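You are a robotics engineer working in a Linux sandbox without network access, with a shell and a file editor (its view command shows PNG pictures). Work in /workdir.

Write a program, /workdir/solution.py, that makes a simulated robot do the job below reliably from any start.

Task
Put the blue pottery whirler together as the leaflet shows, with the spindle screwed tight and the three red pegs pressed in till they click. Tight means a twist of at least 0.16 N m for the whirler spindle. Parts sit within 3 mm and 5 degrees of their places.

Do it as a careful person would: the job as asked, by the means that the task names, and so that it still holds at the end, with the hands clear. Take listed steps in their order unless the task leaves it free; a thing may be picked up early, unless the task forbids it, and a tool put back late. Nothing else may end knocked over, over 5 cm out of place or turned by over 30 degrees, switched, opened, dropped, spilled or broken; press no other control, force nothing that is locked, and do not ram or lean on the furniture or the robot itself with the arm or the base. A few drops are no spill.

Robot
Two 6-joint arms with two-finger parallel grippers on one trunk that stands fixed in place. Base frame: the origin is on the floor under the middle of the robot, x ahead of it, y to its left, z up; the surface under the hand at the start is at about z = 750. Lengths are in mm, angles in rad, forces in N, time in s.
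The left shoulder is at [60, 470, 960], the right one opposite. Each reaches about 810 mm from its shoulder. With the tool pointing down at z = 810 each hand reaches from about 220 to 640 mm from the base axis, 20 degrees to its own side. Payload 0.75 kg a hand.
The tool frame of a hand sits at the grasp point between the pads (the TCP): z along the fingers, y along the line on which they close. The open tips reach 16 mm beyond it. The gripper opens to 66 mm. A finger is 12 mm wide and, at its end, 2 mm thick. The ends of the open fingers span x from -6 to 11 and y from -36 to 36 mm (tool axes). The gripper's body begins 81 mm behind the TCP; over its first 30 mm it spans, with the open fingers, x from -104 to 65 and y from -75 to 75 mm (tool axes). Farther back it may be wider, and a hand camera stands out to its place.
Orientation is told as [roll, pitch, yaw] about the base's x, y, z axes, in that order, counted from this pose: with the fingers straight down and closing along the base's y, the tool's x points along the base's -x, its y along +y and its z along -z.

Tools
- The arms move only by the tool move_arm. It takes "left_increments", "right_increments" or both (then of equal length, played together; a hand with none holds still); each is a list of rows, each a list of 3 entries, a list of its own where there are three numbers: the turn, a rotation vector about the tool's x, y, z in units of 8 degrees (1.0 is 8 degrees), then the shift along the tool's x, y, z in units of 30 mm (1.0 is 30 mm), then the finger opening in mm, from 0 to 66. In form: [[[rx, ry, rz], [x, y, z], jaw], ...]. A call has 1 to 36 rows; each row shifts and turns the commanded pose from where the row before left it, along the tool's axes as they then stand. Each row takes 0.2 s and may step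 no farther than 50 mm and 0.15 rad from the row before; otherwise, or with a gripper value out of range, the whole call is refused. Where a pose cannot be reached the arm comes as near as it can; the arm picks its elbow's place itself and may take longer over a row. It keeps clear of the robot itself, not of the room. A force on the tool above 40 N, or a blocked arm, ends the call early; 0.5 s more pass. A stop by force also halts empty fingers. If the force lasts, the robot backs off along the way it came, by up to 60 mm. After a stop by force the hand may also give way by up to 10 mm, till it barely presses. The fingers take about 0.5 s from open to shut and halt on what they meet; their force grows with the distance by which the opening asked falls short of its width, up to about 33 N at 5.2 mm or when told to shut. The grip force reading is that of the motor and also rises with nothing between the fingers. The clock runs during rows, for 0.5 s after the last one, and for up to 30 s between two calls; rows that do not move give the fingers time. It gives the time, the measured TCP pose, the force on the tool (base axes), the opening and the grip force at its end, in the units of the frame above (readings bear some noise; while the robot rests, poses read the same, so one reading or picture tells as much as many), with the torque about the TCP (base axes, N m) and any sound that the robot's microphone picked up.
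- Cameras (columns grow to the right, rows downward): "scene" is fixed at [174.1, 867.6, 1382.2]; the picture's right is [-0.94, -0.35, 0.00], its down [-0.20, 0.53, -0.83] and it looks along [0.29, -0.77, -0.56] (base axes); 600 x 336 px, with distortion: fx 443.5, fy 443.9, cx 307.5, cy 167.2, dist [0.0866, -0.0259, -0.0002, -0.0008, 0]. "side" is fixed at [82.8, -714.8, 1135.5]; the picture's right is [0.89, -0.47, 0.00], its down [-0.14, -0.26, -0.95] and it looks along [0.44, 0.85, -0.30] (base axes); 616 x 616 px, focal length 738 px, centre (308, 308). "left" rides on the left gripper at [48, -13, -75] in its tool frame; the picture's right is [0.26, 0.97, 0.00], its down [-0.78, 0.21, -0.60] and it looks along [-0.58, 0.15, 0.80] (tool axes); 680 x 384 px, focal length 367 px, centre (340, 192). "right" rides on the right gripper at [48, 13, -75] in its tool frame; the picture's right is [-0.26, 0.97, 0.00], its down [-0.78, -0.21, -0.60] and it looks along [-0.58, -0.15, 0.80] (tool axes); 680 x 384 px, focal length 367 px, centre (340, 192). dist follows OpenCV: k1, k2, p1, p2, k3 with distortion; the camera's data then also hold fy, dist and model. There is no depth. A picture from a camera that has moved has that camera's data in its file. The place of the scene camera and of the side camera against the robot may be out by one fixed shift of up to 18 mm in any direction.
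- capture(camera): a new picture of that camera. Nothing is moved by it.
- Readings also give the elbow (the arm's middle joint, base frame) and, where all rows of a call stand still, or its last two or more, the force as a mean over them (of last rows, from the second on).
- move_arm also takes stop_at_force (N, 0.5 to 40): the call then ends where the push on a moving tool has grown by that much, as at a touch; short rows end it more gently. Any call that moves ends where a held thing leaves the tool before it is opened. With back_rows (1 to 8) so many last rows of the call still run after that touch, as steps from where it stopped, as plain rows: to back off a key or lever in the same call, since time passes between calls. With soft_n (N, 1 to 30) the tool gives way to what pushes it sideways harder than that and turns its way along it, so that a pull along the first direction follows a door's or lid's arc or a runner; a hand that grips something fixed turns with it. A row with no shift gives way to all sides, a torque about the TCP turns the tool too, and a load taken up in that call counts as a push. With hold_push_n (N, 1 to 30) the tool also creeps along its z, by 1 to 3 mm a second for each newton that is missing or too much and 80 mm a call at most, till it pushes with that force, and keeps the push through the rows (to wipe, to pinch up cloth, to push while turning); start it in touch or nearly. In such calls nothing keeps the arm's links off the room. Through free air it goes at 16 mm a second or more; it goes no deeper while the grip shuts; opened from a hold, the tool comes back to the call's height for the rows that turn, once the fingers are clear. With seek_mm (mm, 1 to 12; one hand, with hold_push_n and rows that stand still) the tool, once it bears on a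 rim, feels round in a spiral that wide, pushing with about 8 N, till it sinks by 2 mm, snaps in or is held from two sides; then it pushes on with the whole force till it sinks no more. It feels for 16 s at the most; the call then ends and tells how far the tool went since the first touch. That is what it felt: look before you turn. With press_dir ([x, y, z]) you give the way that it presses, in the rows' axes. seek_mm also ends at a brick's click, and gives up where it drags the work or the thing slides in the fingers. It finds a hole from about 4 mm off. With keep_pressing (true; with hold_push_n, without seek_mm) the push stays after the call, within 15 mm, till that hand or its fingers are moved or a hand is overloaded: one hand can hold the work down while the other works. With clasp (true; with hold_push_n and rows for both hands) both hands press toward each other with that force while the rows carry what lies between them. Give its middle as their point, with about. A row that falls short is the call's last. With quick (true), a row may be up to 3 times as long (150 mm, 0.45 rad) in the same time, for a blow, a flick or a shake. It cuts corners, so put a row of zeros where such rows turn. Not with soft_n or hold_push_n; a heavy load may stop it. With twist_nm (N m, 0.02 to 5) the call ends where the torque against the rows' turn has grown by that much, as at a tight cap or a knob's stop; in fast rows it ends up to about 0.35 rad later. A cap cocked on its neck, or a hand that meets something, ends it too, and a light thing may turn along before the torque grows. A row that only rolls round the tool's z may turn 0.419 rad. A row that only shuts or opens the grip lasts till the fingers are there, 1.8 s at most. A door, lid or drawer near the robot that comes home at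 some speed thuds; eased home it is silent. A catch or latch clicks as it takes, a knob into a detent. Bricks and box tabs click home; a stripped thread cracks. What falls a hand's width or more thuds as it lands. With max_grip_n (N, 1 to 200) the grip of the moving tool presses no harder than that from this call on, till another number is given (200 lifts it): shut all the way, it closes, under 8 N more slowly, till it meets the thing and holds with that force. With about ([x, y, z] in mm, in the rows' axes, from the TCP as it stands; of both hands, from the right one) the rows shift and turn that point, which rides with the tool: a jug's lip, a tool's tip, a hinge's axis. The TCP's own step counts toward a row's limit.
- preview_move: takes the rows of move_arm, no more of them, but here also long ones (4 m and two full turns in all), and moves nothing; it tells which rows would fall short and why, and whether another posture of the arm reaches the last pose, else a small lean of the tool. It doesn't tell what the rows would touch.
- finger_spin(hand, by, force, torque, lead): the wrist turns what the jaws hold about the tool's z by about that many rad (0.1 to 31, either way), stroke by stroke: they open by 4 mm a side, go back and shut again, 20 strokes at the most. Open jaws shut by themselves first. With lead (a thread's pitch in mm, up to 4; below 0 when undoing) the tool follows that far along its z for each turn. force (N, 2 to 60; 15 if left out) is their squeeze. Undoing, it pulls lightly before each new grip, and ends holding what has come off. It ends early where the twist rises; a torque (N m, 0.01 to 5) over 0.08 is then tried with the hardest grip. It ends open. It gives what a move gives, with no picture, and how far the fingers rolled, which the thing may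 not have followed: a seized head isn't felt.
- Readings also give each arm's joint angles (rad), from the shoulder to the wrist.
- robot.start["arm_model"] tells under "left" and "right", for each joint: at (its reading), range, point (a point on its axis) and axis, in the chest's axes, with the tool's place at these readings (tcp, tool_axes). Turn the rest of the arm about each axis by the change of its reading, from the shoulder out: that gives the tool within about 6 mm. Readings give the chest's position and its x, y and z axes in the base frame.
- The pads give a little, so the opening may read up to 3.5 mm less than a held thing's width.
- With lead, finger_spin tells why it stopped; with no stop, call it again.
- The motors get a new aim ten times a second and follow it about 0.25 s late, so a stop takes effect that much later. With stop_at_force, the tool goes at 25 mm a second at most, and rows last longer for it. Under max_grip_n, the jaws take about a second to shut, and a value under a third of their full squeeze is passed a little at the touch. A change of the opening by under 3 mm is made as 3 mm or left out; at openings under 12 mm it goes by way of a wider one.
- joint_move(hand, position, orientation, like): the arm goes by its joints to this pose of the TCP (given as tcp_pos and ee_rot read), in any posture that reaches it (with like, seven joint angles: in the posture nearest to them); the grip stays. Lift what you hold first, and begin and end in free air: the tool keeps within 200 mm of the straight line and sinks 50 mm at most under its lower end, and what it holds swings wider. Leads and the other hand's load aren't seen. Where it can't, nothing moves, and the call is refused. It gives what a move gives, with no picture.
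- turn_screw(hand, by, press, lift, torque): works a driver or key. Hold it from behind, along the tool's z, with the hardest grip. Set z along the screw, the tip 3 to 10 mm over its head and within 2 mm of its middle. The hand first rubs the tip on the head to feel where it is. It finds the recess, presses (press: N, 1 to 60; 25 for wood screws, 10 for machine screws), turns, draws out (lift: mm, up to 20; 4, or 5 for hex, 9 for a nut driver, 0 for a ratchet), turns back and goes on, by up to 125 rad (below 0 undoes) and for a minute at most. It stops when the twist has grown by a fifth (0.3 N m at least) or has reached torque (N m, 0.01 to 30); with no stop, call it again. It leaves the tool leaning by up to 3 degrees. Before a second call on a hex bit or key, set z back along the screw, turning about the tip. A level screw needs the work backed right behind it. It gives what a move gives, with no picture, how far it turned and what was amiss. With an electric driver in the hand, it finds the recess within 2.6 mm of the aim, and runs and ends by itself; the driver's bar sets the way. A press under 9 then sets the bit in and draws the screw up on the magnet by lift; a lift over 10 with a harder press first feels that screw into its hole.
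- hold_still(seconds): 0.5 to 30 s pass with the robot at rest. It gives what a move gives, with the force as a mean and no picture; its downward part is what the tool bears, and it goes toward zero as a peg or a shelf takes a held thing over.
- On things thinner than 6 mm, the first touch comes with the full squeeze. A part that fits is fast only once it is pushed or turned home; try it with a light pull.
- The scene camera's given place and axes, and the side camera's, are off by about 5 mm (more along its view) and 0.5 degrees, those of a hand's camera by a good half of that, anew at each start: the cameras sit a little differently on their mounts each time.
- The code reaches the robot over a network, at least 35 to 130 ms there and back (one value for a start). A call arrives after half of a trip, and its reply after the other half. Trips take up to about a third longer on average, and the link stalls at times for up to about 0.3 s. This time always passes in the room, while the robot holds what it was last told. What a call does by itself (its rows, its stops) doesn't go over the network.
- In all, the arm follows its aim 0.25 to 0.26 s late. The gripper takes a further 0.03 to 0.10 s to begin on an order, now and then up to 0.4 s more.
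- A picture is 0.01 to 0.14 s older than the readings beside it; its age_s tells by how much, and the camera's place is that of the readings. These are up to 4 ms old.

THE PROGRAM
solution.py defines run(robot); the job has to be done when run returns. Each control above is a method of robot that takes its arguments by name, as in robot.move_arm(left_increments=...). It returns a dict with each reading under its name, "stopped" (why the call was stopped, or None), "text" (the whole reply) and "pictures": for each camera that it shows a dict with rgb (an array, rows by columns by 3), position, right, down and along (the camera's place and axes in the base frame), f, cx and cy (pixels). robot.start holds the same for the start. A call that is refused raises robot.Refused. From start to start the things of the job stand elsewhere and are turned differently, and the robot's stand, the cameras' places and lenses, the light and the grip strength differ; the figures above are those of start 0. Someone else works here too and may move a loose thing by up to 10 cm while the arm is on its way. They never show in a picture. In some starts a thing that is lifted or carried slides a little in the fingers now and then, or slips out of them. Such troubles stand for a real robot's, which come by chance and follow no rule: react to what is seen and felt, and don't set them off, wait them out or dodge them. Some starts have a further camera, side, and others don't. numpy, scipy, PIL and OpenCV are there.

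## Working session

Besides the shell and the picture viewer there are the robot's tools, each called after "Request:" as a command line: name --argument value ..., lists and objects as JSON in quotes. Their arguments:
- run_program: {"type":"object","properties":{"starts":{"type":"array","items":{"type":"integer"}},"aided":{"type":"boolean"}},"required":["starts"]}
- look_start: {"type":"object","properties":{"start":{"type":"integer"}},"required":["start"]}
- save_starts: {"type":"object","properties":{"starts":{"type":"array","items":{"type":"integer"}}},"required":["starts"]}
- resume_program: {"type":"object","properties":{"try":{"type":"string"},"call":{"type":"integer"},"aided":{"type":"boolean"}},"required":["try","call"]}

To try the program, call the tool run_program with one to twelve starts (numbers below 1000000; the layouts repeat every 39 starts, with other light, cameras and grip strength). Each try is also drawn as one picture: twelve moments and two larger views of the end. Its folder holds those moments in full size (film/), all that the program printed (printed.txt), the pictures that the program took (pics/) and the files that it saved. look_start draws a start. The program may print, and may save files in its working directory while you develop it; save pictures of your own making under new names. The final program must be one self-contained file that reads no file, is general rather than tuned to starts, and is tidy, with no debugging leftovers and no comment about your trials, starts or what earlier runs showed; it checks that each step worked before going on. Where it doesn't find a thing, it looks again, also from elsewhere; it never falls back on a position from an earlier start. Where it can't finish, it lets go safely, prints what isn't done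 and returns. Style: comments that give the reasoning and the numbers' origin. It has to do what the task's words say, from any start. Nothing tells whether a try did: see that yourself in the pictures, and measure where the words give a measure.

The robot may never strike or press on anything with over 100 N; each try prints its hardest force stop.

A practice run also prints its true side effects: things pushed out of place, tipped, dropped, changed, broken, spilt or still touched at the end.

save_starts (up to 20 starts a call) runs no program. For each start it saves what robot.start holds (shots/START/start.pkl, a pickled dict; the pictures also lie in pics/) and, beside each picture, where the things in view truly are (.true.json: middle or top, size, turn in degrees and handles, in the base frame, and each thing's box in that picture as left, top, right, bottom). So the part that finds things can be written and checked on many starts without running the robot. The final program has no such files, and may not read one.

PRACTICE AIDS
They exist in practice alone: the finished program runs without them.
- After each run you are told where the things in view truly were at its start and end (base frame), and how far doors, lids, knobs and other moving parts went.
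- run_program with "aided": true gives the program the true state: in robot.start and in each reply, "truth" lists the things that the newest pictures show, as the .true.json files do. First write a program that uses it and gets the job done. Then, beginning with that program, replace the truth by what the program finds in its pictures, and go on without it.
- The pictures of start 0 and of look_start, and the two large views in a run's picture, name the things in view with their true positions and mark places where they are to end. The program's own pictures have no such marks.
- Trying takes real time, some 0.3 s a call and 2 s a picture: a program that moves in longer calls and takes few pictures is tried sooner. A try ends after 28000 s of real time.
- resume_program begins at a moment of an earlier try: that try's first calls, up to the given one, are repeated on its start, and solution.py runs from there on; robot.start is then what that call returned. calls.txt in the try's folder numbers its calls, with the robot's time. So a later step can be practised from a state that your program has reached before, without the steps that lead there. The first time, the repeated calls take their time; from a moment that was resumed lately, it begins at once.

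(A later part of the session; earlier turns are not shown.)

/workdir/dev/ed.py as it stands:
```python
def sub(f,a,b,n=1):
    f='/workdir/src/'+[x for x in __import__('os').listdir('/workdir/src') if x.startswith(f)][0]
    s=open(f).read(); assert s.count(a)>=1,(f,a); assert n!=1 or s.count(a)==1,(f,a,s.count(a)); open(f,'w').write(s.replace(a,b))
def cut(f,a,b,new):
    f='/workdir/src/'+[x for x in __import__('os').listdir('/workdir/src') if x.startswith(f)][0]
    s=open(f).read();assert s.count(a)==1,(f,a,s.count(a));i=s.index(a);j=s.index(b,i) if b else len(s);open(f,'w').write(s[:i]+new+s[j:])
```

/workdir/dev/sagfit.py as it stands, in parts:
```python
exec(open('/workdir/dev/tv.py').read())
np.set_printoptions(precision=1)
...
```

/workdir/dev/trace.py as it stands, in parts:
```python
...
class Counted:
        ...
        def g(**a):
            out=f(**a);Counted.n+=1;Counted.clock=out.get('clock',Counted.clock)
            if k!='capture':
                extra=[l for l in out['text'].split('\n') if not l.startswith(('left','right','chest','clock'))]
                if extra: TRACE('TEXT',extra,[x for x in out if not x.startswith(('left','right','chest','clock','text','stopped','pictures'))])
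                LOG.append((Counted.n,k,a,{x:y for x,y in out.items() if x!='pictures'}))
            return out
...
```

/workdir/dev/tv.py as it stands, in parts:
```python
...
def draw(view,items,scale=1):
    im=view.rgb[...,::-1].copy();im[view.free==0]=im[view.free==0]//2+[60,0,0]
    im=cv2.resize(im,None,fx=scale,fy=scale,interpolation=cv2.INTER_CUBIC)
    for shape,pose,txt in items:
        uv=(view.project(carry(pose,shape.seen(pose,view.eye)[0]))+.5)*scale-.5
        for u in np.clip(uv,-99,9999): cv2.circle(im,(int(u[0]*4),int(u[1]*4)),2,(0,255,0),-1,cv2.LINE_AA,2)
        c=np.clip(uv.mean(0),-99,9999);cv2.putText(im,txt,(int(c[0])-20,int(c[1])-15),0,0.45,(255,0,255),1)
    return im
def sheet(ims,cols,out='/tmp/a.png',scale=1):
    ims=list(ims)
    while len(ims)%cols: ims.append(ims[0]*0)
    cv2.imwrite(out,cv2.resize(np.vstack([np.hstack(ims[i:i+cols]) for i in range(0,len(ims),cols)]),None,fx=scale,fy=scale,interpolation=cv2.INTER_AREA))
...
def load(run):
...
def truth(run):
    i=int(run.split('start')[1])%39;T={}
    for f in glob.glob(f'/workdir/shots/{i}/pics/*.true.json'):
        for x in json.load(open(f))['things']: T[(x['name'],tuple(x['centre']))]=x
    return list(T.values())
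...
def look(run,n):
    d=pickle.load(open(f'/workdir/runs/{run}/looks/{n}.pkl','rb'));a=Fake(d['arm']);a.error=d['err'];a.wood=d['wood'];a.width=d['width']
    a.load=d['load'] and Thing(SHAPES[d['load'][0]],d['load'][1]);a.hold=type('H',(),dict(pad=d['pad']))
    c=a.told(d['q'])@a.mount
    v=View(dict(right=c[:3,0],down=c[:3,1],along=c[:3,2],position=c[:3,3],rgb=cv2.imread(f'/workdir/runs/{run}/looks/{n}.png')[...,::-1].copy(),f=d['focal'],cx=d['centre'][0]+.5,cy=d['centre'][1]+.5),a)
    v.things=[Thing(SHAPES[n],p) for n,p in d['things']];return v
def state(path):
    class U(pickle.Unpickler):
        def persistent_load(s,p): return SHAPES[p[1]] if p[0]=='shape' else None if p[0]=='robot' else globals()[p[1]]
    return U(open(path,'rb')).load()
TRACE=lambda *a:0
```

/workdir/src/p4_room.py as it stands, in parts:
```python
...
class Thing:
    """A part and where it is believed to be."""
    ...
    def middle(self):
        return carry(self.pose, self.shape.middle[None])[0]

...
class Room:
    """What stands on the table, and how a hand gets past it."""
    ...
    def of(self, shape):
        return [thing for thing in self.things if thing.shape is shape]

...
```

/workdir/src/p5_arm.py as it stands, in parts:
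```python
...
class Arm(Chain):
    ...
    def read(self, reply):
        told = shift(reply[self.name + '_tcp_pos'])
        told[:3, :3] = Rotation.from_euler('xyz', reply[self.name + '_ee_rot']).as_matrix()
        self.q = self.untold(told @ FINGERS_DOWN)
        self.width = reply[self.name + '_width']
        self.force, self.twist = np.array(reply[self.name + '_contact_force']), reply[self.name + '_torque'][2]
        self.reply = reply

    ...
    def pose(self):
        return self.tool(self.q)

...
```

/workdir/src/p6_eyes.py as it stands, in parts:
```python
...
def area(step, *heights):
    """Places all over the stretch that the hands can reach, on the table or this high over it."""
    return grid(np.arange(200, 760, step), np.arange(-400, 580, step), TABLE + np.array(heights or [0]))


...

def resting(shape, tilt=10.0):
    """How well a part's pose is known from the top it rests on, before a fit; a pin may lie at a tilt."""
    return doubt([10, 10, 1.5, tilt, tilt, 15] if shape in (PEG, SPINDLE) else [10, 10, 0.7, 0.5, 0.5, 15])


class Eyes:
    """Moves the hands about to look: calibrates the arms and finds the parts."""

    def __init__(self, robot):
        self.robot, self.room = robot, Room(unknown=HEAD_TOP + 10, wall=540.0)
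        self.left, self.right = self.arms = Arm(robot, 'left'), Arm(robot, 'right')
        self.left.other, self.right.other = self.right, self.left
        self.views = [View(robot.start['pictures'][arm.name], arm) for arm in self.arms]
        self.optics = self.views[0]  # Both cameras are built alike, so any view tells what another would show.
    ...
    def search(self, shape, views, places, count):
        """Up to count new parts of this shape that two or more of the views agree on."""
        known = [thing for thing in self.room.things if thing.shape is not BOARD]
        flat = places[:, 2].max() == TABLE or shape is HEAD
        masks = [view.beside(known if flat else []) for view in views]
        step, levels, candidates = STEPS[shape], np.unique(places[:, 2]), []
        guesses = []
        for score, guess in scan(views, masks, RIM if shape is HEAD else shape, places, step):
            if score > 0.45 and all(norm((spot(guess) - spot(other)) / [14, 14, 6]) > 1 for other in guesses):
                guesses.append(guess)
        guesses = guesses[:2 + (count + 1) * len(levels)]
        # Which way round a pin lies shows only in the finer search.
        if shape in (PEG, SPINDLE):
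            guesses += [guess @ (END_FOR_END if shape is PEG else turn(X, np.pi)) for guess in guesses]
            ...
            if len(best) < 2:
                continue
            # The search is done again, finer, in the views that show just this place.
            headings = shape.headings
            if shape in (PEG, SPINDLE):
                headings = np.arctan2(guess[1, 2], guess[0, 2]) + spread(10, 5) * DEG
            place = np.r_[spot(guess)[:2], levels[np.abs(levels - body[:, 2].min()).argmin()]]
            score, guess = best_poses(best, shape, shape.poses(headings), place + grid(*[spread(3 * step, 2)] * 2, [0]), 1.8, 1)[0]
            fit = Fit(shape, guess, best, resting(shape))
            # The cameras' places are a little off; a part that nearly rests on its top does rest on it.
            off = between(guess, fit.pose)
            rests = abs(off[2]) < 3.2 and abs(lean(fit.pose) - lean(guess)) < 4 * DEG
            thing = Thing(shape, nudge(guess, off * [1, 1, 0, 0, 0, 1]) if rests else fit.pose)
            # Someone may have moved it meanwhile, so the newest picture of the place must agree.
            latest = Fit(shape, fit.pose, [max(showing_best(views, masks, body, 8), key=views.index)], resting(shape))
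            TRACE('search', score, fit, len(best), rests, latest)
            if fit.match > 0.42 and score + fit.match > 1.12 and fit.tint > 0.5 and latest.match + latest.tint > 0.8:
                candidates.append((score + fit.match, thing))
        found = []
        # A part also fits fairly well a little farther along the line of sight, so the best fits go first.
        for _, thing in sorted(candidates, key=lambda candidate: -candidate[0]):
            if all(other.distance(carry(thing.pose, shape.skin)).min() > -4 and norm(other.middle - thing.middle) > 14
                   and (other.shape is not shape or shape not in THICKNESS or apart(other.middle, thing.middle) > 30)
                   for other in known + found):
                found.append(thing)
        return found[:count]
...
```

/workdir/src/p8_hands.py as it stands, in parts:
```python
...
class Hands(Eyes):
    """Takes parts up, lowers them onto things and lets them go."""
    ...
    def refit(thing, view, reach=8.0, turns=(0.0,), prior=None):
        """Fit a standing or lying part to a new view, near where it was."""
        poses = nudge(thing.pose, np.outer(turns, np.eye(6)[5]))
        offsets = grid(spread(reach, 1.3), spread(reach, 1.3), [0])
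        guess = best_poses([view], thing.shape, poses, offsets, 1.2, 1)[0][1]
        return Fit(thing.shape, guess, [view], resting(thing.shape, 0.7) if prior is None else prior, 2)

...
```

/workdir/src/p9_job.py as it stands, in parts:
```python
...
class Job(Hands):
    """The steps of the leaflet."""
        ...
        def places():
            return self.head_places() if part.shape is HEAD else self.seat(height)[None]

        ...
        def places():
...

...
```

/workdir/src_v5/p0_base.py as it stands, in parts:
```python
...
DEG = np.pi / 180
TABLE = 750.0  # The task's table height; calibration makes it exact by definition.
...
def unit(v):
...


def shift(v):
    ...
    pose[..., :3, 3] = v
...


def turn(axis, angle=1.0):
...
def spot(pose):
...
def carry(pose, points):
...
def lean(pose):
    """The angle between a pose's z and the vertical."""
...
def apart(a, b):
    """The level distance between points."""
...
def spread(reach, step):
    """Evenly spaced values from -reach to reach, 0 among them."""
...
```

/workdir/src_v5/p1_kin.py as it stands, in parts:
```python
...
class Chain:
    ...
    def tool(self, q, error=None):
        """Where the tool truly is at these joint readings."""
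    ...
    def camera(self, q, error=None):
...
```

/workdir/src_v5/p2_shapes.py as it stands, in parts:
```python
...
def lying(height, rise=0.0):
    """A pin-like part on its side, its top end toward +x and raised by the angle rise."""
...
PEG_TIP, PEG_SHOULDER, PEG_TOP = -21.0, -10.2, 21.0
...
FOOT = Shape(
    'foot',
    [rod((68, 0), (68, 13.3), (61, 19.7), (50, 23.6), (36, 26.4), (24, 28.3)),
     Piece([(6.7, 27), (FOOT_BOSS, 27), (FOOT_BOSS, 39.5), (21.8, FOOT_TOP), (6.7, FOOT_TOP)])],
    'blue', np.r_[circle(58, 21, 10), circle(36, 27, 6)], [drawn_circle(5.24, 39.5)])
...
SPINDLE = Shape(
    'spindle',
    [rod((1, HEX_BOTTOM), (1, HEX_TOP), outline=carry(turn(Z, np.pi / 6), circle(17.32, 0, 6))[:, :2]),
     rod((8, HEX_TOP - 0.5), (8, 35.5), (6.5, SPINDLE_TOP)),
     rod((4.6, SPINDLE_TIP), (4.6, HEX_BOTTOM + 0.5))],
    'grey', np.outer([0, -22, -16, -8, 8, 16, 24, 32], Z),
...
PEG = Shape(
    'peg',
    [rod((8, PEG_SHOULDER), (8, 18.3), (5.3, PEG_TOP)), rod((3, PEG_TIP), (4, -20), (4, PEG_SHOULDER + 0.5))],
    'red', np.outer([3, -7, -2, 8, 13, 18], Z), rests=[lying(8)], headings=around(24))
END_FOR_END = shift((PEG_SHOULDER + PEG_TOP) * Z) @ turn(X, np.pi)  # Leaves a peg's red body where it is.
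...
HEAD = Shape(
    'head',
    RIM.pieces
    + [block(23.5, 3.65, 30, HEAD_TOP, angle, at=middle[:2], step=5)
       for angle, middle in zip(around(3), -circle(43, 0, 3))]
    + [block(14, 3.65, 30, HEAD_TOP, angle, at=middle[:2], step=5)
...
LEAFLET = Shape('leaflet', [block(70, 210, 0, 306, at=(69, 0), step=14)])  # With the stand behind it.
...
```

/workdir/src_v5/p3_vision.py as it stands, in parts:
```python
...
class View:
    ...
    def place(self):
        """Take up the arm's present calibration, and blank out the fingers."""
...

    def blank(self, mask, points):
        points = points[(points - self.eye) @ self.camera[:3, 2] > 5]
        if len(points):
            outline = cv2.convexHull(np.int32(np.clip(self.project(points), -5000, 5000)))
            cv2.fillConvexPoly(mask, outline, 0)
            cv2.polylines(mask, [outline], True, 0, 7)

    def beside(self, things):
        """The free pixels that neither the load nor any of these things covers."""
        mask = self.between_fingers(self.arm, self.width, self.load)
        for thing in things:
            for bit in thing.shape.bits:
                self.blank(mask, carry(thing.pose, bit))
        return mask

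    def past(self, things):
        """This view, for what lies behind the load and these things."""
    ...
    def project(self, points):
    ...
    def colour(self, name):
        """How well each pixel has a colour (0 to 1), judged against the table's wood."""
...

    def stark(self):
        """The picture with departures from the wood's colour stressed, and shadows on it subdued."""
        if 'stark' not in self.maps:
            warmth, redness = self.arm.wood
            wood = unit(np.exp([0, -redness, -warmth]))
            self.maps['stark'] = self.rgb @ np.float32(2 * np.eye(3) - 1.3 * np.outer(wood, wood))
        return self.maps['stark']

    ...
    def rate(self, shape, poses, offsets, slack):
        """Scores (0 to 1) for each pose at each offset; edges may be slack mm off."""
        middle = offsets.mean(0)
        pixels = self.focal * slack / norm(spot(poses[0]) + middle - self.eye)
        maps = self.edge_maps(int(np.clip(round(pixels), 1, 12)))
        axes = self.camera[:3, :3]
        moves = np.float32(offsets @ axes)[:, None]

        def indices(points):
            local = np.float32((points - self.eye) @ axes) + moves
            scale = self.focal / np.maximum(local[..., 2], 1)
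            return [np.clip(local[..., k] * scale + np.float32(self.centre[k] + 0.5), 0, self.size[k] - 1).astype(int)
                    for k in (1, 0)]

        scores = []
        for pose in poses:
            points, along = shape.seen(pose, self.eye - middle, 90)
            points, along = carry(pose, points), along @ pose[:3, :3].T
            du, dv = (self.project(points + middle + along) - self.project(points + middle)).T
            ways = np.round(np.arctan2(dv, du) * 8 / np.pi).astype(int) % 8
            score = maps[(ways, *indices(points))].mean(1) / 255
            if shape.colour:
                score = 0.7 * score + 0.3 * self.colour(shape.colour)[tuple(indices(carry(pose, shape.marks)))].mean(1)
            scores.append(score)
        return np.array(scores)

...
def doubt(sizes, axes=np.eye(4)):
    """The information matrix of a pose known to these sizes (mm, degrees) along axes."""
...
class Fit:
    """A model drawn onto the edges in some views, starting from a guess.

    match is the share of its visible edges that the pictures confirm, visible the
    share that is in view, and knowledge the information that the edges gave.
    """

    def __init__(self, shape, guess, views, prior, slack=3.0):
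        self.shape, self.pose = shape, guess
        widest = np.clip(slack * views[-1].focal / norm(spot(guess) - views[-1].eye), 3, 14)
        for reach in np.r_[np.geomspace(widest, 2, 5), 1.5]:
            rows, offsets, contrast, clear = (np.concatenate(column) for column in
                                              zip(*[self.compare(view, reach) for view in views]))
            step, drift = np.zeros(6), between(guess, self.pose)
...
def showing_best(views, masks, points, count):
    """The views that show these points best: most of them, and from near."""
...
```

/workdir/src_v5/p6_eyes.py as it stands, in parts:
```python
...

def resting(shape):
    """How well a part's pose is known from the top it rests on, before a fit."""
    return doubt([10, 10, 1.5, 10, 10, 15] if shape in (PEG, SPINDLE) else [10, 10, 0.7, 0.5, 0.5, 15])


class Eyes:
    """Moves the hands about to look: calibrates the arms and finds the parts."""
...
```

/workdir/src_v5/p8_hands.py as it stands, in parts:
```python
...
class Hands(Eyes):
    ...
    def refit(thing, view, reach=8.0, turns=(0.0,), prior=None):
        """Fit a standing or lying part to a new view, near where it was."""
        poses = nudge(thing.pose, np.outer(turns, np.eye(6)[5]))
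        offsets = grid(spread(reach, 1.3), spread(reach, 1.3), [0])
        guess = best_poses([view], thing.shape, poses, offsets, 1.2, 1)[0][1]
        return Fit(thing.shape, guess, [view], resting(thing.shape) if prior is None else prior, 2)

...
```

```bash
cd /workdir && awk '{n=substr($1,2)+0} n>=388 && n<=557' runs/036_start15/trace.txt | grep -v " hover\| near\| lifted\| search\| fallen\| at " | cut -c1-210 | head -90
```

```text
#388 t831 c152 whirler <head [419.79  63.43 830.15] z[0. 0. 1.]> [head [419.11  63.26 829.56] z[-0.   -0.01  1.  ] m0.79 v0.94 t0.92]
#388 t831 c153 in boss [ 0.31 -0.04 -0.01] [peg [474.61  72.72 879.75] z[-0.02  0.    1.  ] m0.73 v1.00 t0.96]
#388 t831 c158 plan <peg [ 318.55 -207.83  754.77] z[-0.73  0.6   0.33]> 1.32 right H(w16 jaw30 h5 tilt-46 c0.0) P[0. 0. 0.]z[0. 0. 1.] None
#390 t841 c158 before <peg [ 318.55 -207.83  754.77] z[-0.73  0.6   0.33]> [peg [ 320.68 -211.23  754.22] z[-0.69  0.65  0.33] m0.71 v1.00 t0.96]
#396 t848 c158 gripped 14.60 [-0.85 -0.19 -0.69] [-1.3 -3.1  2.7]
#399 t854 c159 whirler <head [419.11  63.26 829.56] z[0. 0. 1.]> [head [419.94  63.82 829.68] z[-0.   -0.01  1.  ] m0.77 v0.57 t0.97]
#399 t854 c159 load <peg [-0.26  0.   16.71] z[ 0.72  0.   -0.69]> P[-4.49 -0.21 15.29]z[ 0.56  0.   -0.83] [peg [480.51 -26.17 910.58] z[-0.08 -0.16  0.98] m0.53 v0.50 t0.98]
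#403 t871 c159 load <peg [-4.49 -0.21 15.29] z[ 0.56  0.   -0.83]> P[-5.52 -0.76 16.64]z[ 0.58  0.01 -0.81] [peg [384.12 107.18 897.72] z[0.02 0.02 1.  ] m0.63 v0.48 t0.98]
#403 t871 c160 group [-0.05 -0.79 -0.64  0.23 -0.39  0.1 ] 0.77 0.29
#408 t877 c160 dip [-1.65 -1.78 -0.82] [-0.  0.] [ -3.8 -10.7  -0.3] 14.30
#409 t878 c160 dip [-1.03  0.82 -0.7 ] [-0.  0.] [0.2 1.4 2.7] 14.30
#410 t879 c160 dip [-3.11 -2.84 -4.86] [-0.52 -0.93] [-2.4 -2.1 -0.8] 14.30
#410 t879 c160 inserted 10.80 [-3.11 -2.84 -4.86]
#411 t881 c160 press 6 [-1.53 -3.31 -2.06 -0.51  0.85 -0.3 ] [1.9 3.8 2.1] 14.30 False
#412 t883 c160 press 9 [-2.03 -0.58 -7.65 -0.21  0.2   0.03] [-3.4 -7.1  7.9] 14.30 False
#414 t885 c160 load <peg [-5.52 -0.76 16.64] z[ 0.58  0.01 -0.81]> P[-5.93 -1.01 17.2 ]z[ 0.59  0.01 -0.81] [peg [383.59 107.03 874.2 ] z[-0.   -0.01  1.  ] m0.72 v0.50 t0.98]
#415 t887 c160 released [-1.13 -0.54 -0.98]
#419 t892 c161 whirler <head [419.94  63.82 829.68] z[0. 0. 1.]> [head [420.62  62.39 829.33] z[-0.01 -0.    1.  ] m0.76 v0.97 t0.92]
#419 t892 c161 in boss [-0.17  0.29  5.69] [peg [385.88 106.74 885.22] z[-0.01  0.01  1.  ] m0.28 v1.00 t0.04]
#419 t892 c161 trouble the peg is not where it was attempt:2279 press_in:2214
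#424 t907 c161 whirler <head [420.62  62.39 829.33] z[0. 0. 1.]> [head [420.24  62.71 828.84] z[0. 0. 1.] m0.82 v0.97 t0.92]
#424 t907 c162 in boss [-0.3   0.04  8.82] [peg [399.79  10.51 887.86] z[0.   0.01 1.  ] m0.47 v1.00 t0.04]
#428 t913 c174 plan <peg [477.61 162.82 756.82] z[ 0.43 -0.9   0.07]> 6.00 left H(w42 jaw54 h0 tilt29 c0.5) P[0. 0. 0.]z[0. 0. 1.] P[391.58 223.4  758.  ]z[0.5  0.87 0.  ]
#430 t931 c174 before <peg [477.61 162.82 756.82] z[ 0.43 -0.9   0.07]> [peg [477.68 162.76 757.45] z[ 0.49 -0.87  0.07] m0.85 v1.00 t0.96]
#435 t936 c174 gripped 41.10 [ 0.35 -0.85  0.91] [ 5.1 -2.9  0.1]
#439 t946 c174 lower [-0.83  1.29  8.68] [-4.2  3.8  2.5] 41.10 left
#440 t947 c174 lower [0.31 0.52 2.59] [-3.   2.5  2.4] 41.10 left
#441 t948 c174 lower [ 0.61 -0.18  0.78] [-7.6  6.6  9. ] 41.10 left
#442 t948 c174 lower [ 1.22 -0.4   1.09] [-2.2  1.2  8.7] 41.10 left
#443 t949 c174 lower [ 1.46 -0.69  1.11] [-2.6  2.5 11.4] 41.10 left
#444 t950 c174 lower [ 1.93 -1.4   0.24] [-3.8  2.8 13.7] 41.10 left
#445 t951 c174 lower [ 2.17 -1.51  0.26] [-1.6  0.5  9.8] 41.10 left
#446 t952 c174 lower [ 2.28 -1.69  0.22] [-5.5  5.1 10.1] 41.10 left
#447 t952 c174 lower [ 2.99 -2.1   0.02] [-2.   0.4 12.9] 41.10 left
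#448 t954 c174 released [-1.    0.99 -4.06]
#450 t957 c178 plan <peg [394.58 221.3  758.  ] z[0.5  0.87 0.  ]> 1.84 left H(w16 jaw30 h5 tilt-46 c0.0) P[0. 0. 0.]z[0. 0. 1.] None
#452 t965 c178 before <peg [394.58 221.3  758.  ] z[0.5  0.87 0.  ]> [peg [397.33 218.76 756.41] z[0.51 0.86 0.  ] m0.85 v1.00 t0.96]
#456 t970 c178 gripped 14.30 [0.02 0.02 0.4 ] [4.8 0.8 4.3]
#460 t982 c179 whirler <head [420.24  62.71 828.84] z[0. 0. 1.]> [head [421.83  62.66 829.08] z[-0.  0.  1.] m0.83 v0.60 t0.98]
#460 t982 c179 load <peg [-1.25 -0.   15.97] z[ 0.72  0.   -0.69]> P[ 2.03  0.88 23.58]z[ 0.42 -0.02 -0.91] [peg [490.98  88.49 929.17] z[0.02 0.47 0.88] m0.83 v0.72 t0.98]
#463 t988 c180 load <peg [ 2.03  0.88 23.58] z[ 0.42 -0.02 -0.91]> P[ 2.03  0.88 23.58]z[ 0.42 -0.02 -0.91] [peg [402.99   8.78 901.4 ] z[ 0.02 -0.01  1.  ] m0.84 v0.72 t0.98]
#463 t988 c180 group [-1.79  0.8  -1.04  0.36  0.08 -0.21] 0.84 0.30
#474 t998 c181 dip [-0.96  0.98  3.23] [ 0. -0.] [-1.9  2.   0.3] 14.30
#475 t999 c181 dip [0.19 1.08 1.79] [ 0. -0.] [-1.1  1.6  2.1] 14.30
#476 t1000 c181 dip [0.1  0.78 0.68] [ 0. -0.] [-0.6  0.5  1.8] 14.30
#477 t1000 c181 dip [ 0.54  0.8  -0.92] [ 0. -0.] [-0.7  2.   2. ] 14.30
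#478 t1001 c181 dip [ 0.    0.82 -2.66] [ 0. -0.] [-2.5  2.3  1.5] 14.30
#479 t1002 c181 dip [ 0.01  0.83 -3.16] [ 0. -0.] [-0.6  1.9  1.2] 14.30
#480 t1003 c181 dip [-2.03  2.87 -6.81] [-0.64  0.86] [ 0.9 -1.4  2.1] 14.30
#480 t1003 c181 inserted 10.80 [-2.03  2.87 -6.81]
#481 t1004 c181 press 6 [-0.39  4.43 -3.1   0.95  0.59  0.08] [ 6.6 -6.6  2.3] 14.30 False
#482 t1006 c181 press 9 [ 0.31  2.95 -4.48  0.16 -0.29 -0.14] [ 1.5  0.3 14.3] 14.30 False
#483 t1007 c181 press 12 [ 1.32  2.06 -4.68  0.1  -0.08  0.1 ] [-4.4 10.2 14.4] 14.30 False
#484 t1008 c181 press 15 [ 1.33  1.37 -4.87 -0.01 -0.12  0.16] [-2.1  4.6 17.7] 14.30 False
#485 t1009 c181 press 18 [ 1.53  0.99 -4.85 -0.14 -0.27  0.21] [ 2.4 -1.  19.5] 14.30 False
#486 t1010 c181 press 21 [ 1.54  0.89 -4.75 -0.14 -0.27  0.04] [-2.3  2.4 19.4] 14.30 False
#487 t1011 c181 press 24 [ 1.23  0.98 -4.76 -0.03 -0.24 -0.07] [-4.4  5.3 22.6] 14.30 False
#488 t1012 c181 press 27 [ 1.12  0.97 -4.76 -0.03 -0.24  0.04] [-1.6  3.7 25.4] 14.30 False
#489 t1013 c181 press 30 [ 1.1   0.77 -4.76 -0.01 -0.33  0.08] [ 2.9 -1.7 30.6] 14.30 False
#491 t1017 c181 load <peg [ 2.03  0.88 23.58] z[ 0.42 -0.02 -0.91]> P[ 2.03  0.88 23.57]z[ 0.42 -0.02 -0.91] [peg [401.34  11.64 873.85] z[-0.01  0.    1.  ] m0.83 v0.72 t0.98]
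#492 t1019 c181 released [ 0.21 -0.48  0.12]
#496 t1025 c181 whirler <head [421.83  62.66 829.08] z[0. 0. 1.]> [head [420.08  63.92 828.86] z[-0. -0.  1.] m0.84 v0.86 t0.91]
#496 t1025 c181 in boss [-0.26  0.33  9.05] [peg [403.86  10.58 888.11] z[0.04 0.01 1.  ] m0.51 v0.86 t0.04]
#496 t1025 c181 trouble the peg is not where it was attempt:2279 press_in:2214
#500 t1030 c182 whirler <head [420.08  63.92 828.86] z[0. 0. 1.]> [head [420.1   63.82 828.97] z[-0.01  0.    1.  ] m0.79 v0.92 t0.92]
#500 t1030 c182 in boss [-0.2  -0.48  7.88] [peg [403.97   9.66 887.06] z[-0.02  0.    1.  ] m0.53 v1.00 t0.04]
#506 t1045 c189 plan <peg [324.93 -26.02 758.42] z[0.82 0.56 0.08]> 7.04 left H(w16 jaw30 h11 tilt105 c1.4) P[0. 0. 0.]z[0. 0. 1.] P[307.58 195.4  758.  ]z[0.87 0.5  0.  ]
#508 t1058 c189 before <peg [324.93 -26.02 758.42] z[0.82 0.56 0.08]> [peg [325.61 -25.75 756.97] z[0.84 0.53 0.07] m0.67 v1.00 t0.96]
#514 t1064 c189 gripped 14.30 [ 1.85 -0.95  0.52] [ 1.8 -4.4  0.1]
#518 t1073 c189 lower [ 1.5  -2.23 10.25] [-3.5  5.6  3.5] 14.30 left
#519 t1074 c189 lower [ 0.89 -0.51  2.45] [0.3 0.4 3.1] 14.30 left
#520 t1075 c189 lower [-0.48 -0.29 -2.73] [-0.9 -0.5  4.3] 14.30 left
#521 t1077 c189 released [ 1.06  0.13 -0.31]
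#523 t1080 c195 plan <peg [307.1  195.11 758.  ] z[0.87 0.5  0.  ]> 1.81 left H(w16 jaw30 h5 tilt-46 c0.0) P[0. 0. 0.]z[0. 0. 1.] None
#525 t1094 c195 before <peg [307.1  195.11 758.  ] z[0.87 0.5  0.  ]> [peg [307.96 192.84 755.52] z[0.87 0.49 0.01] m0.85 v1.00 t0.96]
#533 t1102 c195 gripped 14.30 [-1.97 -0.22 -0.55] [0.4 0.  0.5]
#537 t1115 c197 whirler <head [420.1   63.82 828.97] z[0. 0. 1.]> [head [421.31  63.54 828.46] z[-0.  0.  1.] m0.79 v0.95 t0.98]
#537 t1115 c197 load <peg [-1.94  0.   17.92] z[ 0.72 -0.   -0.69]> P[-4.5  -0.12 17.5 ]z[ 0.73  0.01 -0.69] [peg [570.59 141.53 996.23] z[-0.17  0.13  0.98] m0.94 v0.44 t0.98]
#540 t1119 c198 load <peg [-4.5  -0.12 17.5 ] z[ 0.73  0.01 -0.69]> P[-4.5  -0.12 17.5 ]z[ 0.73  0.01 -0.69] [peg [383.87 104.42 901.07] z[0. 0. 1.] m0.94 v0.44 t0.98]
#540 t1119 c198 group [-1.13 -0.03  0.64 -0.28 -0.02  0.03] 0.81 0.32
#543 t1124 c198 dip [-0.88  1.11  0.08] [ 0. -0.] [0.1 0.2 1.5] 14.30
#544 t1124 c198 dip [-0.85  0.47 -1.7 ] [ 0. -0.] [-7.8  3.6  2. ] 14.30
#545 t1125 c198 dip [-0.57  0.42 -3.  ] [ 0. -0.] [-6.1  3.   4.9] 14.30
#546 t1126 c198 dip [-0.75  0.39 -3.61] [ 0. -0.] [-8.4  4.9  4.4] 14.30
#547 t1127 c198 dip [-0.7   0.35 -3.79] [ 0. -0.] [-8.1  4.7  4.4] 14.30
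#548 t1128 c198 dip [-0.8   0.74 -3.92] [-0.71  0.8 ] [-0.3 -1.4  5.8] 14.30
#549 t1129 c198 dip [-1.12 -0.46 -4.65] [ 0.24 -1.22] [-7.6  5.6  5.3] 14.30
#549 t1129 c198 inserted 10.80 [-1.12 -0.46 -4.65]
#550 t1131 c198 press 6 [-1.    0.51  2.94 -0.06  0.15 -0.26] [ 6.1 -3.9  3. ] 14.30 False
#551 t1133 c198 TEXT ['heard: snap'] ['heard']
```

```bash
cd /workdir && cat > dev/crops.py <<'EOF'
# crops.py RUN n[:x,y] ... : crops round the load or the nearest peg/spindle to x,y, with the believed model
exec(open('/workdir/dev/tv.py').read())
ims=[]
for a in sys.argv[2:]:
    n,*near=a.split(':');v=look(sys.argv[1],int(n))
    if near: t=min(v.things,key=lambda t:norm(t.middle[:2]-eval(near[0])));pose=t.pose
    else: t=v.load;pose=v.tool@t.pose
    v.free[:]=1
    im=draw(v,[(t.shape,pose,'')],2);c=(v.project(spot(pose))*2).astype(int)
    im=cv2.getRectSubPix(im,(400,360),tuple(map(float,c)));cv2.putText(im,n,(5,20),0,.7,(255,0,255),2);ims.append(im)
sheet(ims,min(4,len(ims)))
EOF
OMP_NUM_THREADS=1 python3 dev/crops.py 036_start15 390:318,-207 399 403 414 430:477,162 452:394,221 460 491
```

```text
(no output)
```

View /tmp/a.png

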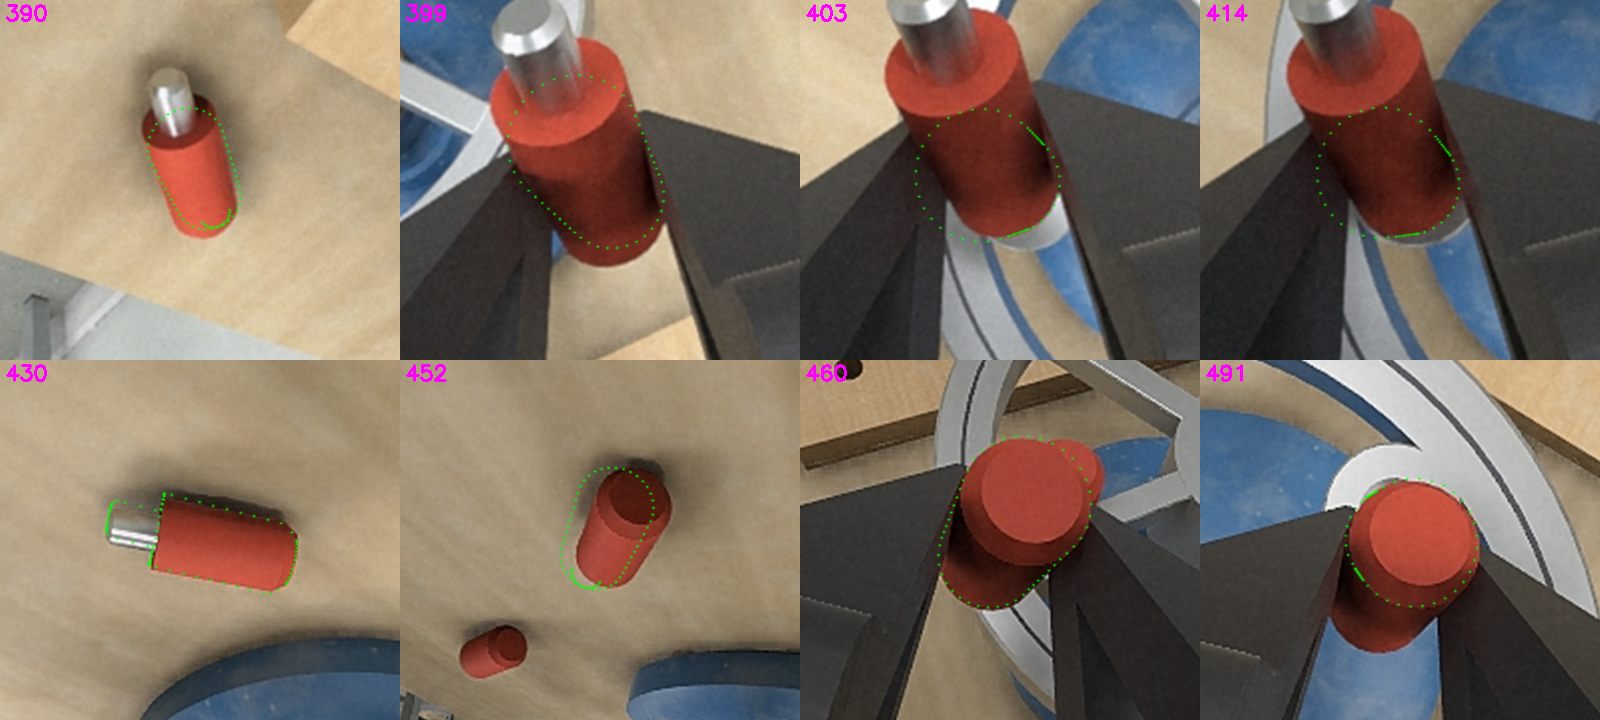

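```bash
cd /workdir && cat dev/surv.py; cat > /tmp/e5.py <<'EOF'
exec(open('/workdir/dev/ed.py').read())
cut('p3','''    def blank(self, mask, points):''','''    def beside(''','''    def blank(self, mask, points, margin=3):
        points = points[(points - self.eye) @ self.camera[:3, 2] > 5]
        if len(points):
            outline = cv2.convexHull(np.int32(np.clip(self.project(points), -5000, 5000).round()))
            cv2.fillConvexPoly(mask, outline, 0)
            cv2.polylines(mask, [outline], True, 0, 2 * margin + 1)

''')
sub('p3','''    def stark(self):''','''    def red_overlap(self, pose):
        """The pixels in which a peg's red body and the red round about it coincide, and those in either."""
        body, pin = PEG.bits
        masks = np.ones((3,) + self.free.shape, np.uint8)
        for mask, points in zip(masks, (body, pin, (body - body.mean(0)) * 2.2 + body.mean(0))):
            self.blank(mask, carry(pose, points), 0)
        body, pin, near = (masks == 0) & (self.free > 0)
        if carry(inv(pose), self.eye[None])[0, 2] < PEG_SHOULDER:  # The pin stands in front.
            body &= ~pin
        red = near & (self.colour('red') > 0.5)
        return (body & red).sum(), (body | red).sum()

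    def stark(self):''')
sub('p3','''    share that is in view, and knowledge the information that the edges gave.
''','''    share that is in view, tint how well the colour agrees, and knowledge the
    information that the edges gave.
''')
sub('p3','''        if shape.colour:
            marks = carry(self.pose, shape.marks)
''','''        if shape is PEG:
            both, either = np.sum([view.red_overlap(self.pose) for view in views], 0)
            self.tint = both / (either + 5)
        elif shape.colour:
            marks = carry(self.pose, shape.marks)
''')
EOF
python3 /tmp/e5.py
```

```text
# replay the survey's search on the pictures of a run: surv.py RUN...
exec(open('/workdir/dev/tv.py').read())
import os,re
for run in sys.argv[1:]:
    T=open(f'/workdir/runs/{run}/trace.txt').read();m=re.search(r'#(\d+) .* things (.*)',T)
    if not m: continue
    ns=sorted(int(f[:-4]) for f in os.listdir(f'/workdir/runs/{run}/looks') if f.endswith('pkl'))
    V=[look(run,n) for n in ns if n<=int(m[1])]
    st=state(f'/workdir/runs/{run}/state_{m[1]}.pkl')
    for v in V:
        o=getattr(st,v.arm.name);v.arm.error=o.error;v.arm.wood=o.wood;v.place()
    e=Job.__new__(Job);e.room=Room(st.room.of(FOOT)+st.room.of(LEAFLET));t=time.time();out=[];TT=truth(run);ft=[x for x in TT if 'foot' in x['name']][0]['centre']
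    for shape,count in PARTS.items():
        f=e.search(shape,V,area(STEPS[shape],*([POST_TOP] if shape in THICKNESS else [0])),count);e.room.things+=f
        for th in f:
            k=min(st.room.of(shape),key=lambda o:norm(o.middle-th.middle));out.append(f"{shape.name[:2]}{norm(k.middle-th.middle):.0f}"+'!'*int(k.pose[:3,2]@th.pose[:3,2]<.9))
        out+=['MISS']*(count-len(f))
    print(run,len(V),f'{time.time()-t:.0f}s',*out,flush=True)
```

```bash
cd /workdir && cat > dev/pegs.py <<'EOF'
# pegs.py RUN... : both ways round for each true peg in the survey's views
exec(open('/workdir/dev/tv.py').read())
import os,re
R=[]
for run in sys.argv[1:]:
    try: T=open(f'/workdir/runs/{run}/trace.txt').read()
    except OSError: continue
    m=re.search(r'#(\d+) .* things (.*)',T)
    if not m: continue
    ns=sorted(int(f[:-4]) for f in os.listdir(f'/workdir/runs/{run}/looks') if f.endswith('pkl'))
    V=[look(run,n) for n in ns if n<=int(m[1])]
    st=state(f'/workdir/runs/{run}/state_{m[1]}.pkl')
    for v in V:
        o=getattr(st,v.arm.name);v.arm.error=o.error;v.arm.wood=o.wood;v.place()
    e=Job.__new__(Job);e.room=Room(st.room.of(FOOT)+st.room.of(LEAFLET)+st.room.of(HEAD));TT=truth(run);ft=np.array([x for x in TT if 'foot' in x['name']][0]['centre'])
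    got=[];TRACE=lambda *a:got.append(a)
    found=e.search(PEG,V,area(3,0),3)
    for x in TT:
        if 'peg' in x['name']:
            c=np.array(x['centre'])-ft+st.foot.middle;a=np.radians(x['turn']);z=-np.array([np.cos(a),np.sin(a),0])
            C=[(g[2].pose[:3,2]@z>0,g[1],g[2].match,g[2].tint,apart(spot(g[2].pose),c)) for g in got if apart(spot(g[2].pose),c)<25]
            f=[t for t in found if apart(t.middle,c)<25]
            print(run,'OK ' if f and f[0].pose[:3,2]@z>.95 else 'BAD',' | '.join(f"{'+-'[not c[0]]} {c[1]:.2f} {c[2]:.2f} {c[3]:.2f} d{c[4]:.0f}" for c in sorted(C,reverse=True)),flush=True)
EOF
python3 -c "
import json,glob
print([x for x in json.load(open(glob.glob('/workdir/shots/9/pics/*scene.true.json')[0]))['things'] if 'peg' in x['name']][:1])"
```

```text
[{'name': 'centring peg', 'centre': [452.0, -99.0, 758.0], 'size': [16.0, 16.0, 42.0], 'yaw': 139.0, 'tilt': 90, 'foot_top_z': [750.0, 766.0], 'box': [331, 200, 348, 207]}]
```

```bash
cd /workdir && sed -i "s/x\['turn'\]/x['yaw']/" dev/pegs.py && export OMP_NUM_THREADS=1 && cat > /tmp/e6.py <<'EOF'
exec(open('/workdir/dev/ed.py').read())
cut('p6','def resting(shape, tilt=10.0):','class Eyes:','''def resting(shape):
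    """How well a part's pose is known from the top it rests on, before a fit; the spindle lies at a slant."""
    return doubt({PEG: [10, 10, 1.5, 0.7, 0.7, 15], SPINDLE: [10, 10, 1.5, 5, 5, 15]}.get(shape, [10, 10, 0.7, 0.5, 0.5, 15]))


''')
sub('p8','resting(thing.shape, 0.7) if prior is None else prior','resting(thing.shape) if prior is None else prior')
EOF
python3 /tmp/e6.py; R=$(ls runs | grep '^03[2346]'); (python3 dev/pegs.py $(echo "$R" | head -11) > /tmp/p1.txt & python3 dev/pegs.py $(echo "$R" | tail -n +12) > /tmp/p2.txt; wait); cat /tmp/p1.txt /tmp/p2.txt
```

```text
032_start2 BAD + 0.52 0.69 0.25 d2 | + 0.50 0.72 0.25 d2 | - 0.48 0.54 0.24 d15 | - 0.46 0.56 0.28 d8
032_start2 OK  + 0.84 0.72 0.82 d1 | - 0.66 0.46 0.78 d9
032_start2 OK  + 0.81 0.72 0.82 d2 | - 0.63 0.50 0.85 d8
032_start3 OK  + 0.89 0.82 0.91 d2 | - 0.66 0.55 0.89 d11
032_start3 OK  + 0.84 0.93 0.94 d1 | - 0.67 0.40 0.91 d10
032_start3 OK  + 0.91 0.94 0.88 d2 | - 0.65 0.45 0.80 d9
032_start40 OK  + 0.85 0.79 0.90 d1 | - 0.70 0.50 0.55 d3
032_start40 BAD 
032_start40 OK  + 0.88 0.76 0.72 d1 | - 0.75 0.49 0.65 d12
032_start47 OK  + 0.85 0.86 0.92 d1 | - 0.67 0.53 0.77 d7
032_start47 BAD + 0.72 0.56 0.58 d5 | - 0.67 0.84 0.57 d8
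032_start47 OK  + 0.90 0.90 0.85 d2 | - 0.80 0.73 0.68 d9
032_start48 OK  + 0.83 0.88 0.85 d1 | - 0.73 0.75 0.73 d8
032_start48 OK  + 0.70 0.78 0.67 d5 | + 0.70 0.78 0.67 d5 | - 0.73 0.63 0.64 d10 | - 0.72 0.65 0.65 d12
032_start48 BAD 
033_start0 OK  + 0.91 0.93 0.90 d2 | - 0.64 0.62 0.84 d8
033_start0 OK  + 0.89 0.86 0.89 d2 | - 0.71 0.56 0.86 d12
033_start0 OK  + 0.84 0.86 0.82 d5 | - 0.76 0.71 0.67 d10
033_start10 OK  + 0.91 0.78 0.87 d2 | - 0.68 0.52 0.82 d10
033_start10 OK  + 0.87 0.72 0.84 d3 | - 0.70 0.47 0.80 d12
033_start10 OK  + 0.78 0.85 0.78 d2 | - 0.61 0.62 0.72 d9
033_start11 OK  + 0.84 0.90 0.85 d1 | - 0.70 0.76 0.71 d7
033_start11 OK  + 0.84 0.91 0.79 d2 | - 0.66 0.67 0.72 d8
033_start11 OK  + 0.91 0.91 0.87 d0 | - 0.76 0.69 0.75 d8
033_start12 OK  + 0.85 0.94 0.86 d1 | - 0.65 0.65 0.81 d9
033_start12 OK  + 0.71 0.62 0.66 d3 | - 0.54 0.52 0.56 d11
033_start12 OK  + 0.78 0.59 0.72 d0 | - 0.64 0.67 0.68 d6
033_start3 OK  + 0.88 0.81 0.91 d1 | - 0.66 0.52 0.89 d11
033_start3 OK  + 0.88 0.89 0.92 d1 | - 0.68 0.35 0.90 d10
033_start3 OK  + 0.91 0.94 0.87 d2 | - 0.69 0.52 0.79 d9
033_start4 OK  + 0.76 0.67 0.75 d1 | - 0.63 0.45 0.67 d11
033_start4 OK  + 0.89 0.93 0.88 d0 | - 0.66 0.50 0.79 d8
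033_start4 OK  + 0.82 0.84 0.85 d0 | - 0.74 0.69 0.75 d8
033_start5 OK  + 0.89 0.86 0.89 d2 | - 0.68 0.45 0.84 d9
033_start5 BAD + 0.84 0.86 0.88 d0 | - 0.69 0.49 0.82 d9
033_start5 BAD + 0.50 0.50 0.53 d7 | - 0.68 0.75 0.67 d2
033_start6 OK  + 0.86 0.88 0.82 d0 | - 0.68 0.52 0.81 d10
033_start6 OK  + 0.79 0.63 0.76 d1 | - 0.69 0.53 0.70 d9
033_start6 OK  + 0.87 0.72 0.85 d1 | + 0.87 0.72 0.85 d1 | - 0.65 0.47 0.75 d10 | - 0.65 0.47 0.75 d10
034_start10 OK  + 0.91 0.87 0.88 d2 | - 0.68 0.50 0.83 d10
034_start10 OK  + 0.89 0.90 0.84 d2 | - 0.71 0.47 0.68 d9
034_start10 OK  + 0.80 0.85 0.78 d2 | - 0.63 0.57 0.73 d10
034_start4 OK  + 0.72 0.70 0.76 d1 | - 0.62 0.53 0.70 d9
034_start4 OK  + 0.91 0.84 0.88 d1 | - 0.68 0.50 0.78 d7
034_start4 OK  + 0.82 0.85 0.84 d0 | - 0.73 0.67 0.74 d9
034_start5 OK  + 0.89 0.71 0.89 d1 | - 0.68 0.38 0.84 d9
034_start5 BAD + 0.86 0.72 0.85 d1 | - 0.69 0.55 0.84 d9
034_start5 BAD + 0.51 0.59 0.38 d2 | - 0.66 0.71 0.62 d2
034_start6 OK  + 0.84 0.79 0.86 d0 | - 0.67 0.54 0.81 d9
034_start6 OK  + 0.84 0.82 0.74 d2 | - 0.75 0.55 0.69 d10
034_start6 OK  + 0.85 0.75 0.81 d2 | + 0.85 0.76 0.81 d2 | - 0.70 0.49 0.74 d11 | - 0.70 0.50 0.74 d11
036_start14 OK  + 0.89 0.93 0.85 d1 | + 0.89 0.93 0.85 d1 | - 0.69 0.54 0.81 d10 | - 0.69 0.58 0.73 d8
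036_start14 OK  + 0.85 0.81 0.82 d2 | - 0.69 0.67 0.81 d10
036_start14 OK  + 0.92 0.84 0.83 d1 | - 0.70 0.50 0.81 d9
036_start15 OK  + 0.76 0.73 0.76 d5 | - 0.66 0.56 0.75 d14
036_start15 OK  + 0.87 0.87 0.91 d1 | + 0.87 0.88 0.91 d1 | - 0.68 0.38 0.87 d10 | - 0.67 0.39 0.87 d10
036_start15 OK  + 0.72 0.62 0.70 d3 | - 0.61 0.57 0.65 d7
036_start8 OK  + 0.88 0.72 0.90 d1 | - 0.68 0.35 0.85 d10
036_start8 OK  + 0.90 0.90 0.85 d1 | - 0.72 0.65 0.82 d10
036_start8 BAD + 0.81 0.60 0.48 d2 | - 0.49 0.39 0.27 d11
036_start9 OK  + 0.82 0.87 0.85 d1 | - 0.77 0.70 0.74 d9
036_start9 BAD + 0.77 0.77 0.74 d1 | - 0.76 0.81 0.60 d11
036_start9 OK  + 0.77 0.67 0.66 d2 | - 0.67 0.51 0.71 d10
```

```bash
cd /workdir && export OMP_NUM_THREADS=1 && cat > /tmp/e7.py <<'EOF'
exec(open('/workdir/dev/ed.py').read())
sub('p6','''        flat = places[:, 2].max() == TABLE or shape is HEAD
        masks = [view.beside(known if flat else []) for view in views]
''','''        hiding = known if places[:, 2].max() == TABLE or shape is HEAD else []
        masks = [view.beside(hiding) for view in views]
''')
sub('p6','''            fit = Fit(shape, guess, best, resting(shape))
''','''            fit = Fit(shape, guess, [view.past(hiding) for view in best], resting(shape))
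''')
sub('p6','''            latest = Fit(shape, fit.pose, [max(showing_best(views, masks, body, 8), key=views.index)], resting(shape))
''','''            latest = Fit(shape, fit.pose, [max(showing_best(views, masks, body, 8), key=views.index).past(hiding)], resting(shape))
''')
sub('p6','candidates.append((score + fit.match, thing))','candidates.append((score + fit.match + fit.tint * (shape is PEG), thing))')
EOF
python3 /tmp/e7.py; sed -i 's/for c in sorted(C,reverse=True)/for c in sorted(C,reverse=True)[:9]/; s/apart(spot(g\[2\].pose),c)) for g in got/apart(spot(g[2].pose),c),g[5].match+g[5].tint) for g in got/; s/d{c\[4\]:.0f}"/d{c[4]:.0f} L{c[5]:.1f}"/' dev/pegs.py; R=$(ls runs | grep '^03[2346]'); (python3 dev/pegs.py $(echo "$R" | head -11) > /tmp/p1.txt & python3 dev/pegs.py $(echo "$R" | tail -n +12) > /tmp/p2.txt; wait); cat /tmp/p1.txt /tmp/p2.txt | grep -c OK;  cat /tmp/p1.txt /tmp/p2.txt | grep BAD
cat > dev/lastlook.py <<'EOF'
exec(open('/workdir/dev/tv.py').read())
import re
for run in sys.argv[1:]:
    for m in re.finditer(r'#(\d+) \S+ \S+ before <peg \[(.*?)\]',open(f'/workdir/runs/{run}/trace.txt').read()):
        v=look(run,int(m[1]));c=np.array(m[2].split(),float);t=min([t for t in v.things if t.shape is PEG],key=lambda t:norm(spot(t.pose)-c))
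        if lean(t.pose)<.5: continue
        t.pose=shift(spot(t.pose))@turn(Z,np.arctan2(t.pose[1,2],t.pose[0,2]))@lying(0)
        v=v.past([o for o in v.things if o is not t and o.shape is PEG])
        a=Hands.refit(t,v,turns=spread(12,6)*DEG);b=Hands.refit(Thing(PEG,a.pose@END_FOR_END),v,2)
        print(run,m[1],f'sight {unit(v.eye-t.middle)@t.pose[:3,2]:5.2f} | {a.match:.2f} {a.tint:.2f} | {b.match:.2f} {b.tint:.2f} | {a.match-b.match:5.2f} {a.tint-b.tint:5.2f}')
EOF
python3 dev/lastlook.py $R | sort -k12 -n | head -40
```

```text
55
032_start2 BAD + 0.52 0.69 0.25 d2 L0.9 | + 0.50 0.72 0.25 d2 L0.9 | - 0.48 0.54 0.24 d15 L0.4 | - 0.46 0.56 0.28 d8 L1.3
032_start40 BAD 
032_start47 BAD + 0.72 0.56 0.58 d5 L1.1 | - 0.67 0.84 0.57 d8 L1.3
032_start48 BAD 
033_start5 BAD + 0.84 0.93 0.92 d0 L1.7 | - 0.69 0.66 0.86 d9 L1.6
033_start5 BAD + 0.50 0.50 0.53 d7 L1.2 | - 0.68 0.75 0.67 d2 L1.5
034_start5 BAD + 0.86 0.77 0.90 d1 L1.7 | - 0.69 0.66 0.86 d9 L1.7
034_start5 BAD + 0.51 0.59 0.38 d2 L1.1 | - 0.66 0.71 0.62 d2 L1.4
036_start15 390 sight  0.72 | 0.64 0.79 | 0.94 0.90 | -0.30 -0.11
032_start48 382 sight  0.83 | 0.71 0.77 | 0.94 0.89 | -0.23 -0.12
034_start6 420 sight  0.71 | 0.69 0.79 | 0.90 0.89 | -0.20 -0.10
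036_start9 371 sight  0.83 | 0.74 0.75 | 0.90 0.87 | -0.17 -0.12
032_start40 407 sight  0.90 | 0.82 0.90 | 0.81 0.66 |  0.01  0.25
036_start9 332 sight  0.10 | 0.53 0.90 | 0.51 0.93 |  0.03 -0.03
032_start2 469 sight  0.91 | 0.85 0.90 | 0.79 0.66 |  0.06  0.24
033_start12 457 sight  0.91 | 0.85 0.93 | 0.79 0.69 |  0.06  0.24
036_start15 525 sight  0.90 | 0.85 0.91 | 0.79 0.68 |  0.06  0.24
032_start47 486 sight  0.91 | 0.84 0.92 | 0.76 0.67 |  0.08  0.24
034_start10 439 sight  0.90 | 0.84 0.91 | 0.76 0.67 |  0.08  0.24
033_start0 378 sight  0.90 | 0.84 0.91 | 0.74 0.67 |  0.09  0.25
032_start2 421 sight  0.90 | 0.84 0.92 | 0.72 0.68 |  0.12  0.24
033_start12 421 sight  0.91 | 0.84 0.95 | 0.72 0.70 |  0.12  0.25
034_start6 444 sight  0.87 | 0.81 0.93 | 0.69 0.70 |  0.12  0.23
032_start2 314 sight -0.34 | 0.72 0.91 | 0.59 0.87 |  0.13  0.04
036_start15 452 sight  0.90 | 0.85 0.92 | 0.72 0.68 |  0.13  0.24
032_start47 335 sight  0.73 | 0.86 0.94 | 0.72 0.78 |  0.14  0.16
034_start10 404 sight  0.91 | 0.85 0.92 | 0.72 0.68 |  0.14  0.24
036_start14 332 sight  0.79 | 0.89 0.93 | 0.74 0.75 |  0.14  0.18
036_start8 448 sight  0.90 | 0.85 0.92 | 0.71 0.69 |  0.14  0.23
034_start10 377 sight  0.90 | 0.84 0.90 | 0.69 0.66 |  0.15  0.24
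032_start47 372 sight  0.90 | 0.84 0.92 | 0.68 0.68 |  0.16  0.24
032_start48 442 sight  0.78 | 0.86 0.92 | 0.69 0.75 |  0.16  0.18
033_start11 377 sight  0.94 | 0.94 0.91 | 0.77 0.63 |  0.17  0.27
036_start15 345 sight -0.09 | 0.69 0.92 | 0.52 0.92 |  0.17  0.00
036_start8 405 sight  0.73 | 0.90 0.92 | 0.74 0.76 |  0.17  0.16
032_start2 294 sight -0.89 | 0.93 0.85 | 0.75 0.70 |  0.18  0.14
032_start48 340 sight  0.07 | 0.73 0.95 | 0.55 0.93 |  0.18  0.02
034_start4 358 sight  0.91 | 0.82 0.94 | 0.64 0.68 |  0.18  0.26
034_start6 514 sight  0.93 | 0.94 0.91 | 0.76 0.65 |  0.18  0.26
034_start10 298 sight  0.07 | 0.71 0.94 | 0.52 0.93 |  0.19  0.01
034_start6 348 sight -0.52 | 0.73 0.92 | 0.54 0.83 |  0.19  0.09
036_start14 267 sight -0.08 | 0.70 0.93 | 0.51 0.90 |  0.19  0.03
036_start14 399 sight  0.93 | 0.94 0.90 | 0.75 0.65 |  0.19  0.26
032_start47 411 sight  0.94 | 0.94 0.90 | 0.74 0.62 |  0.20  0.27
033_start11 343 sight  0.09 | 0.70 0.93 | 0.50 0.92 |  0.20  0.01
034_start5 318 sight  0.59 | 0.82 0.92 | 0.62 0.80 |  0.20  0.12
032_start2 523 sight  0.93 | 0.94 0.90 | 0.74 0.64 |  0.21  0.26
032_start40 374 sight  0.84 | 0.86 0.92 | 0.64 0.72 |  0.21  0.20
```

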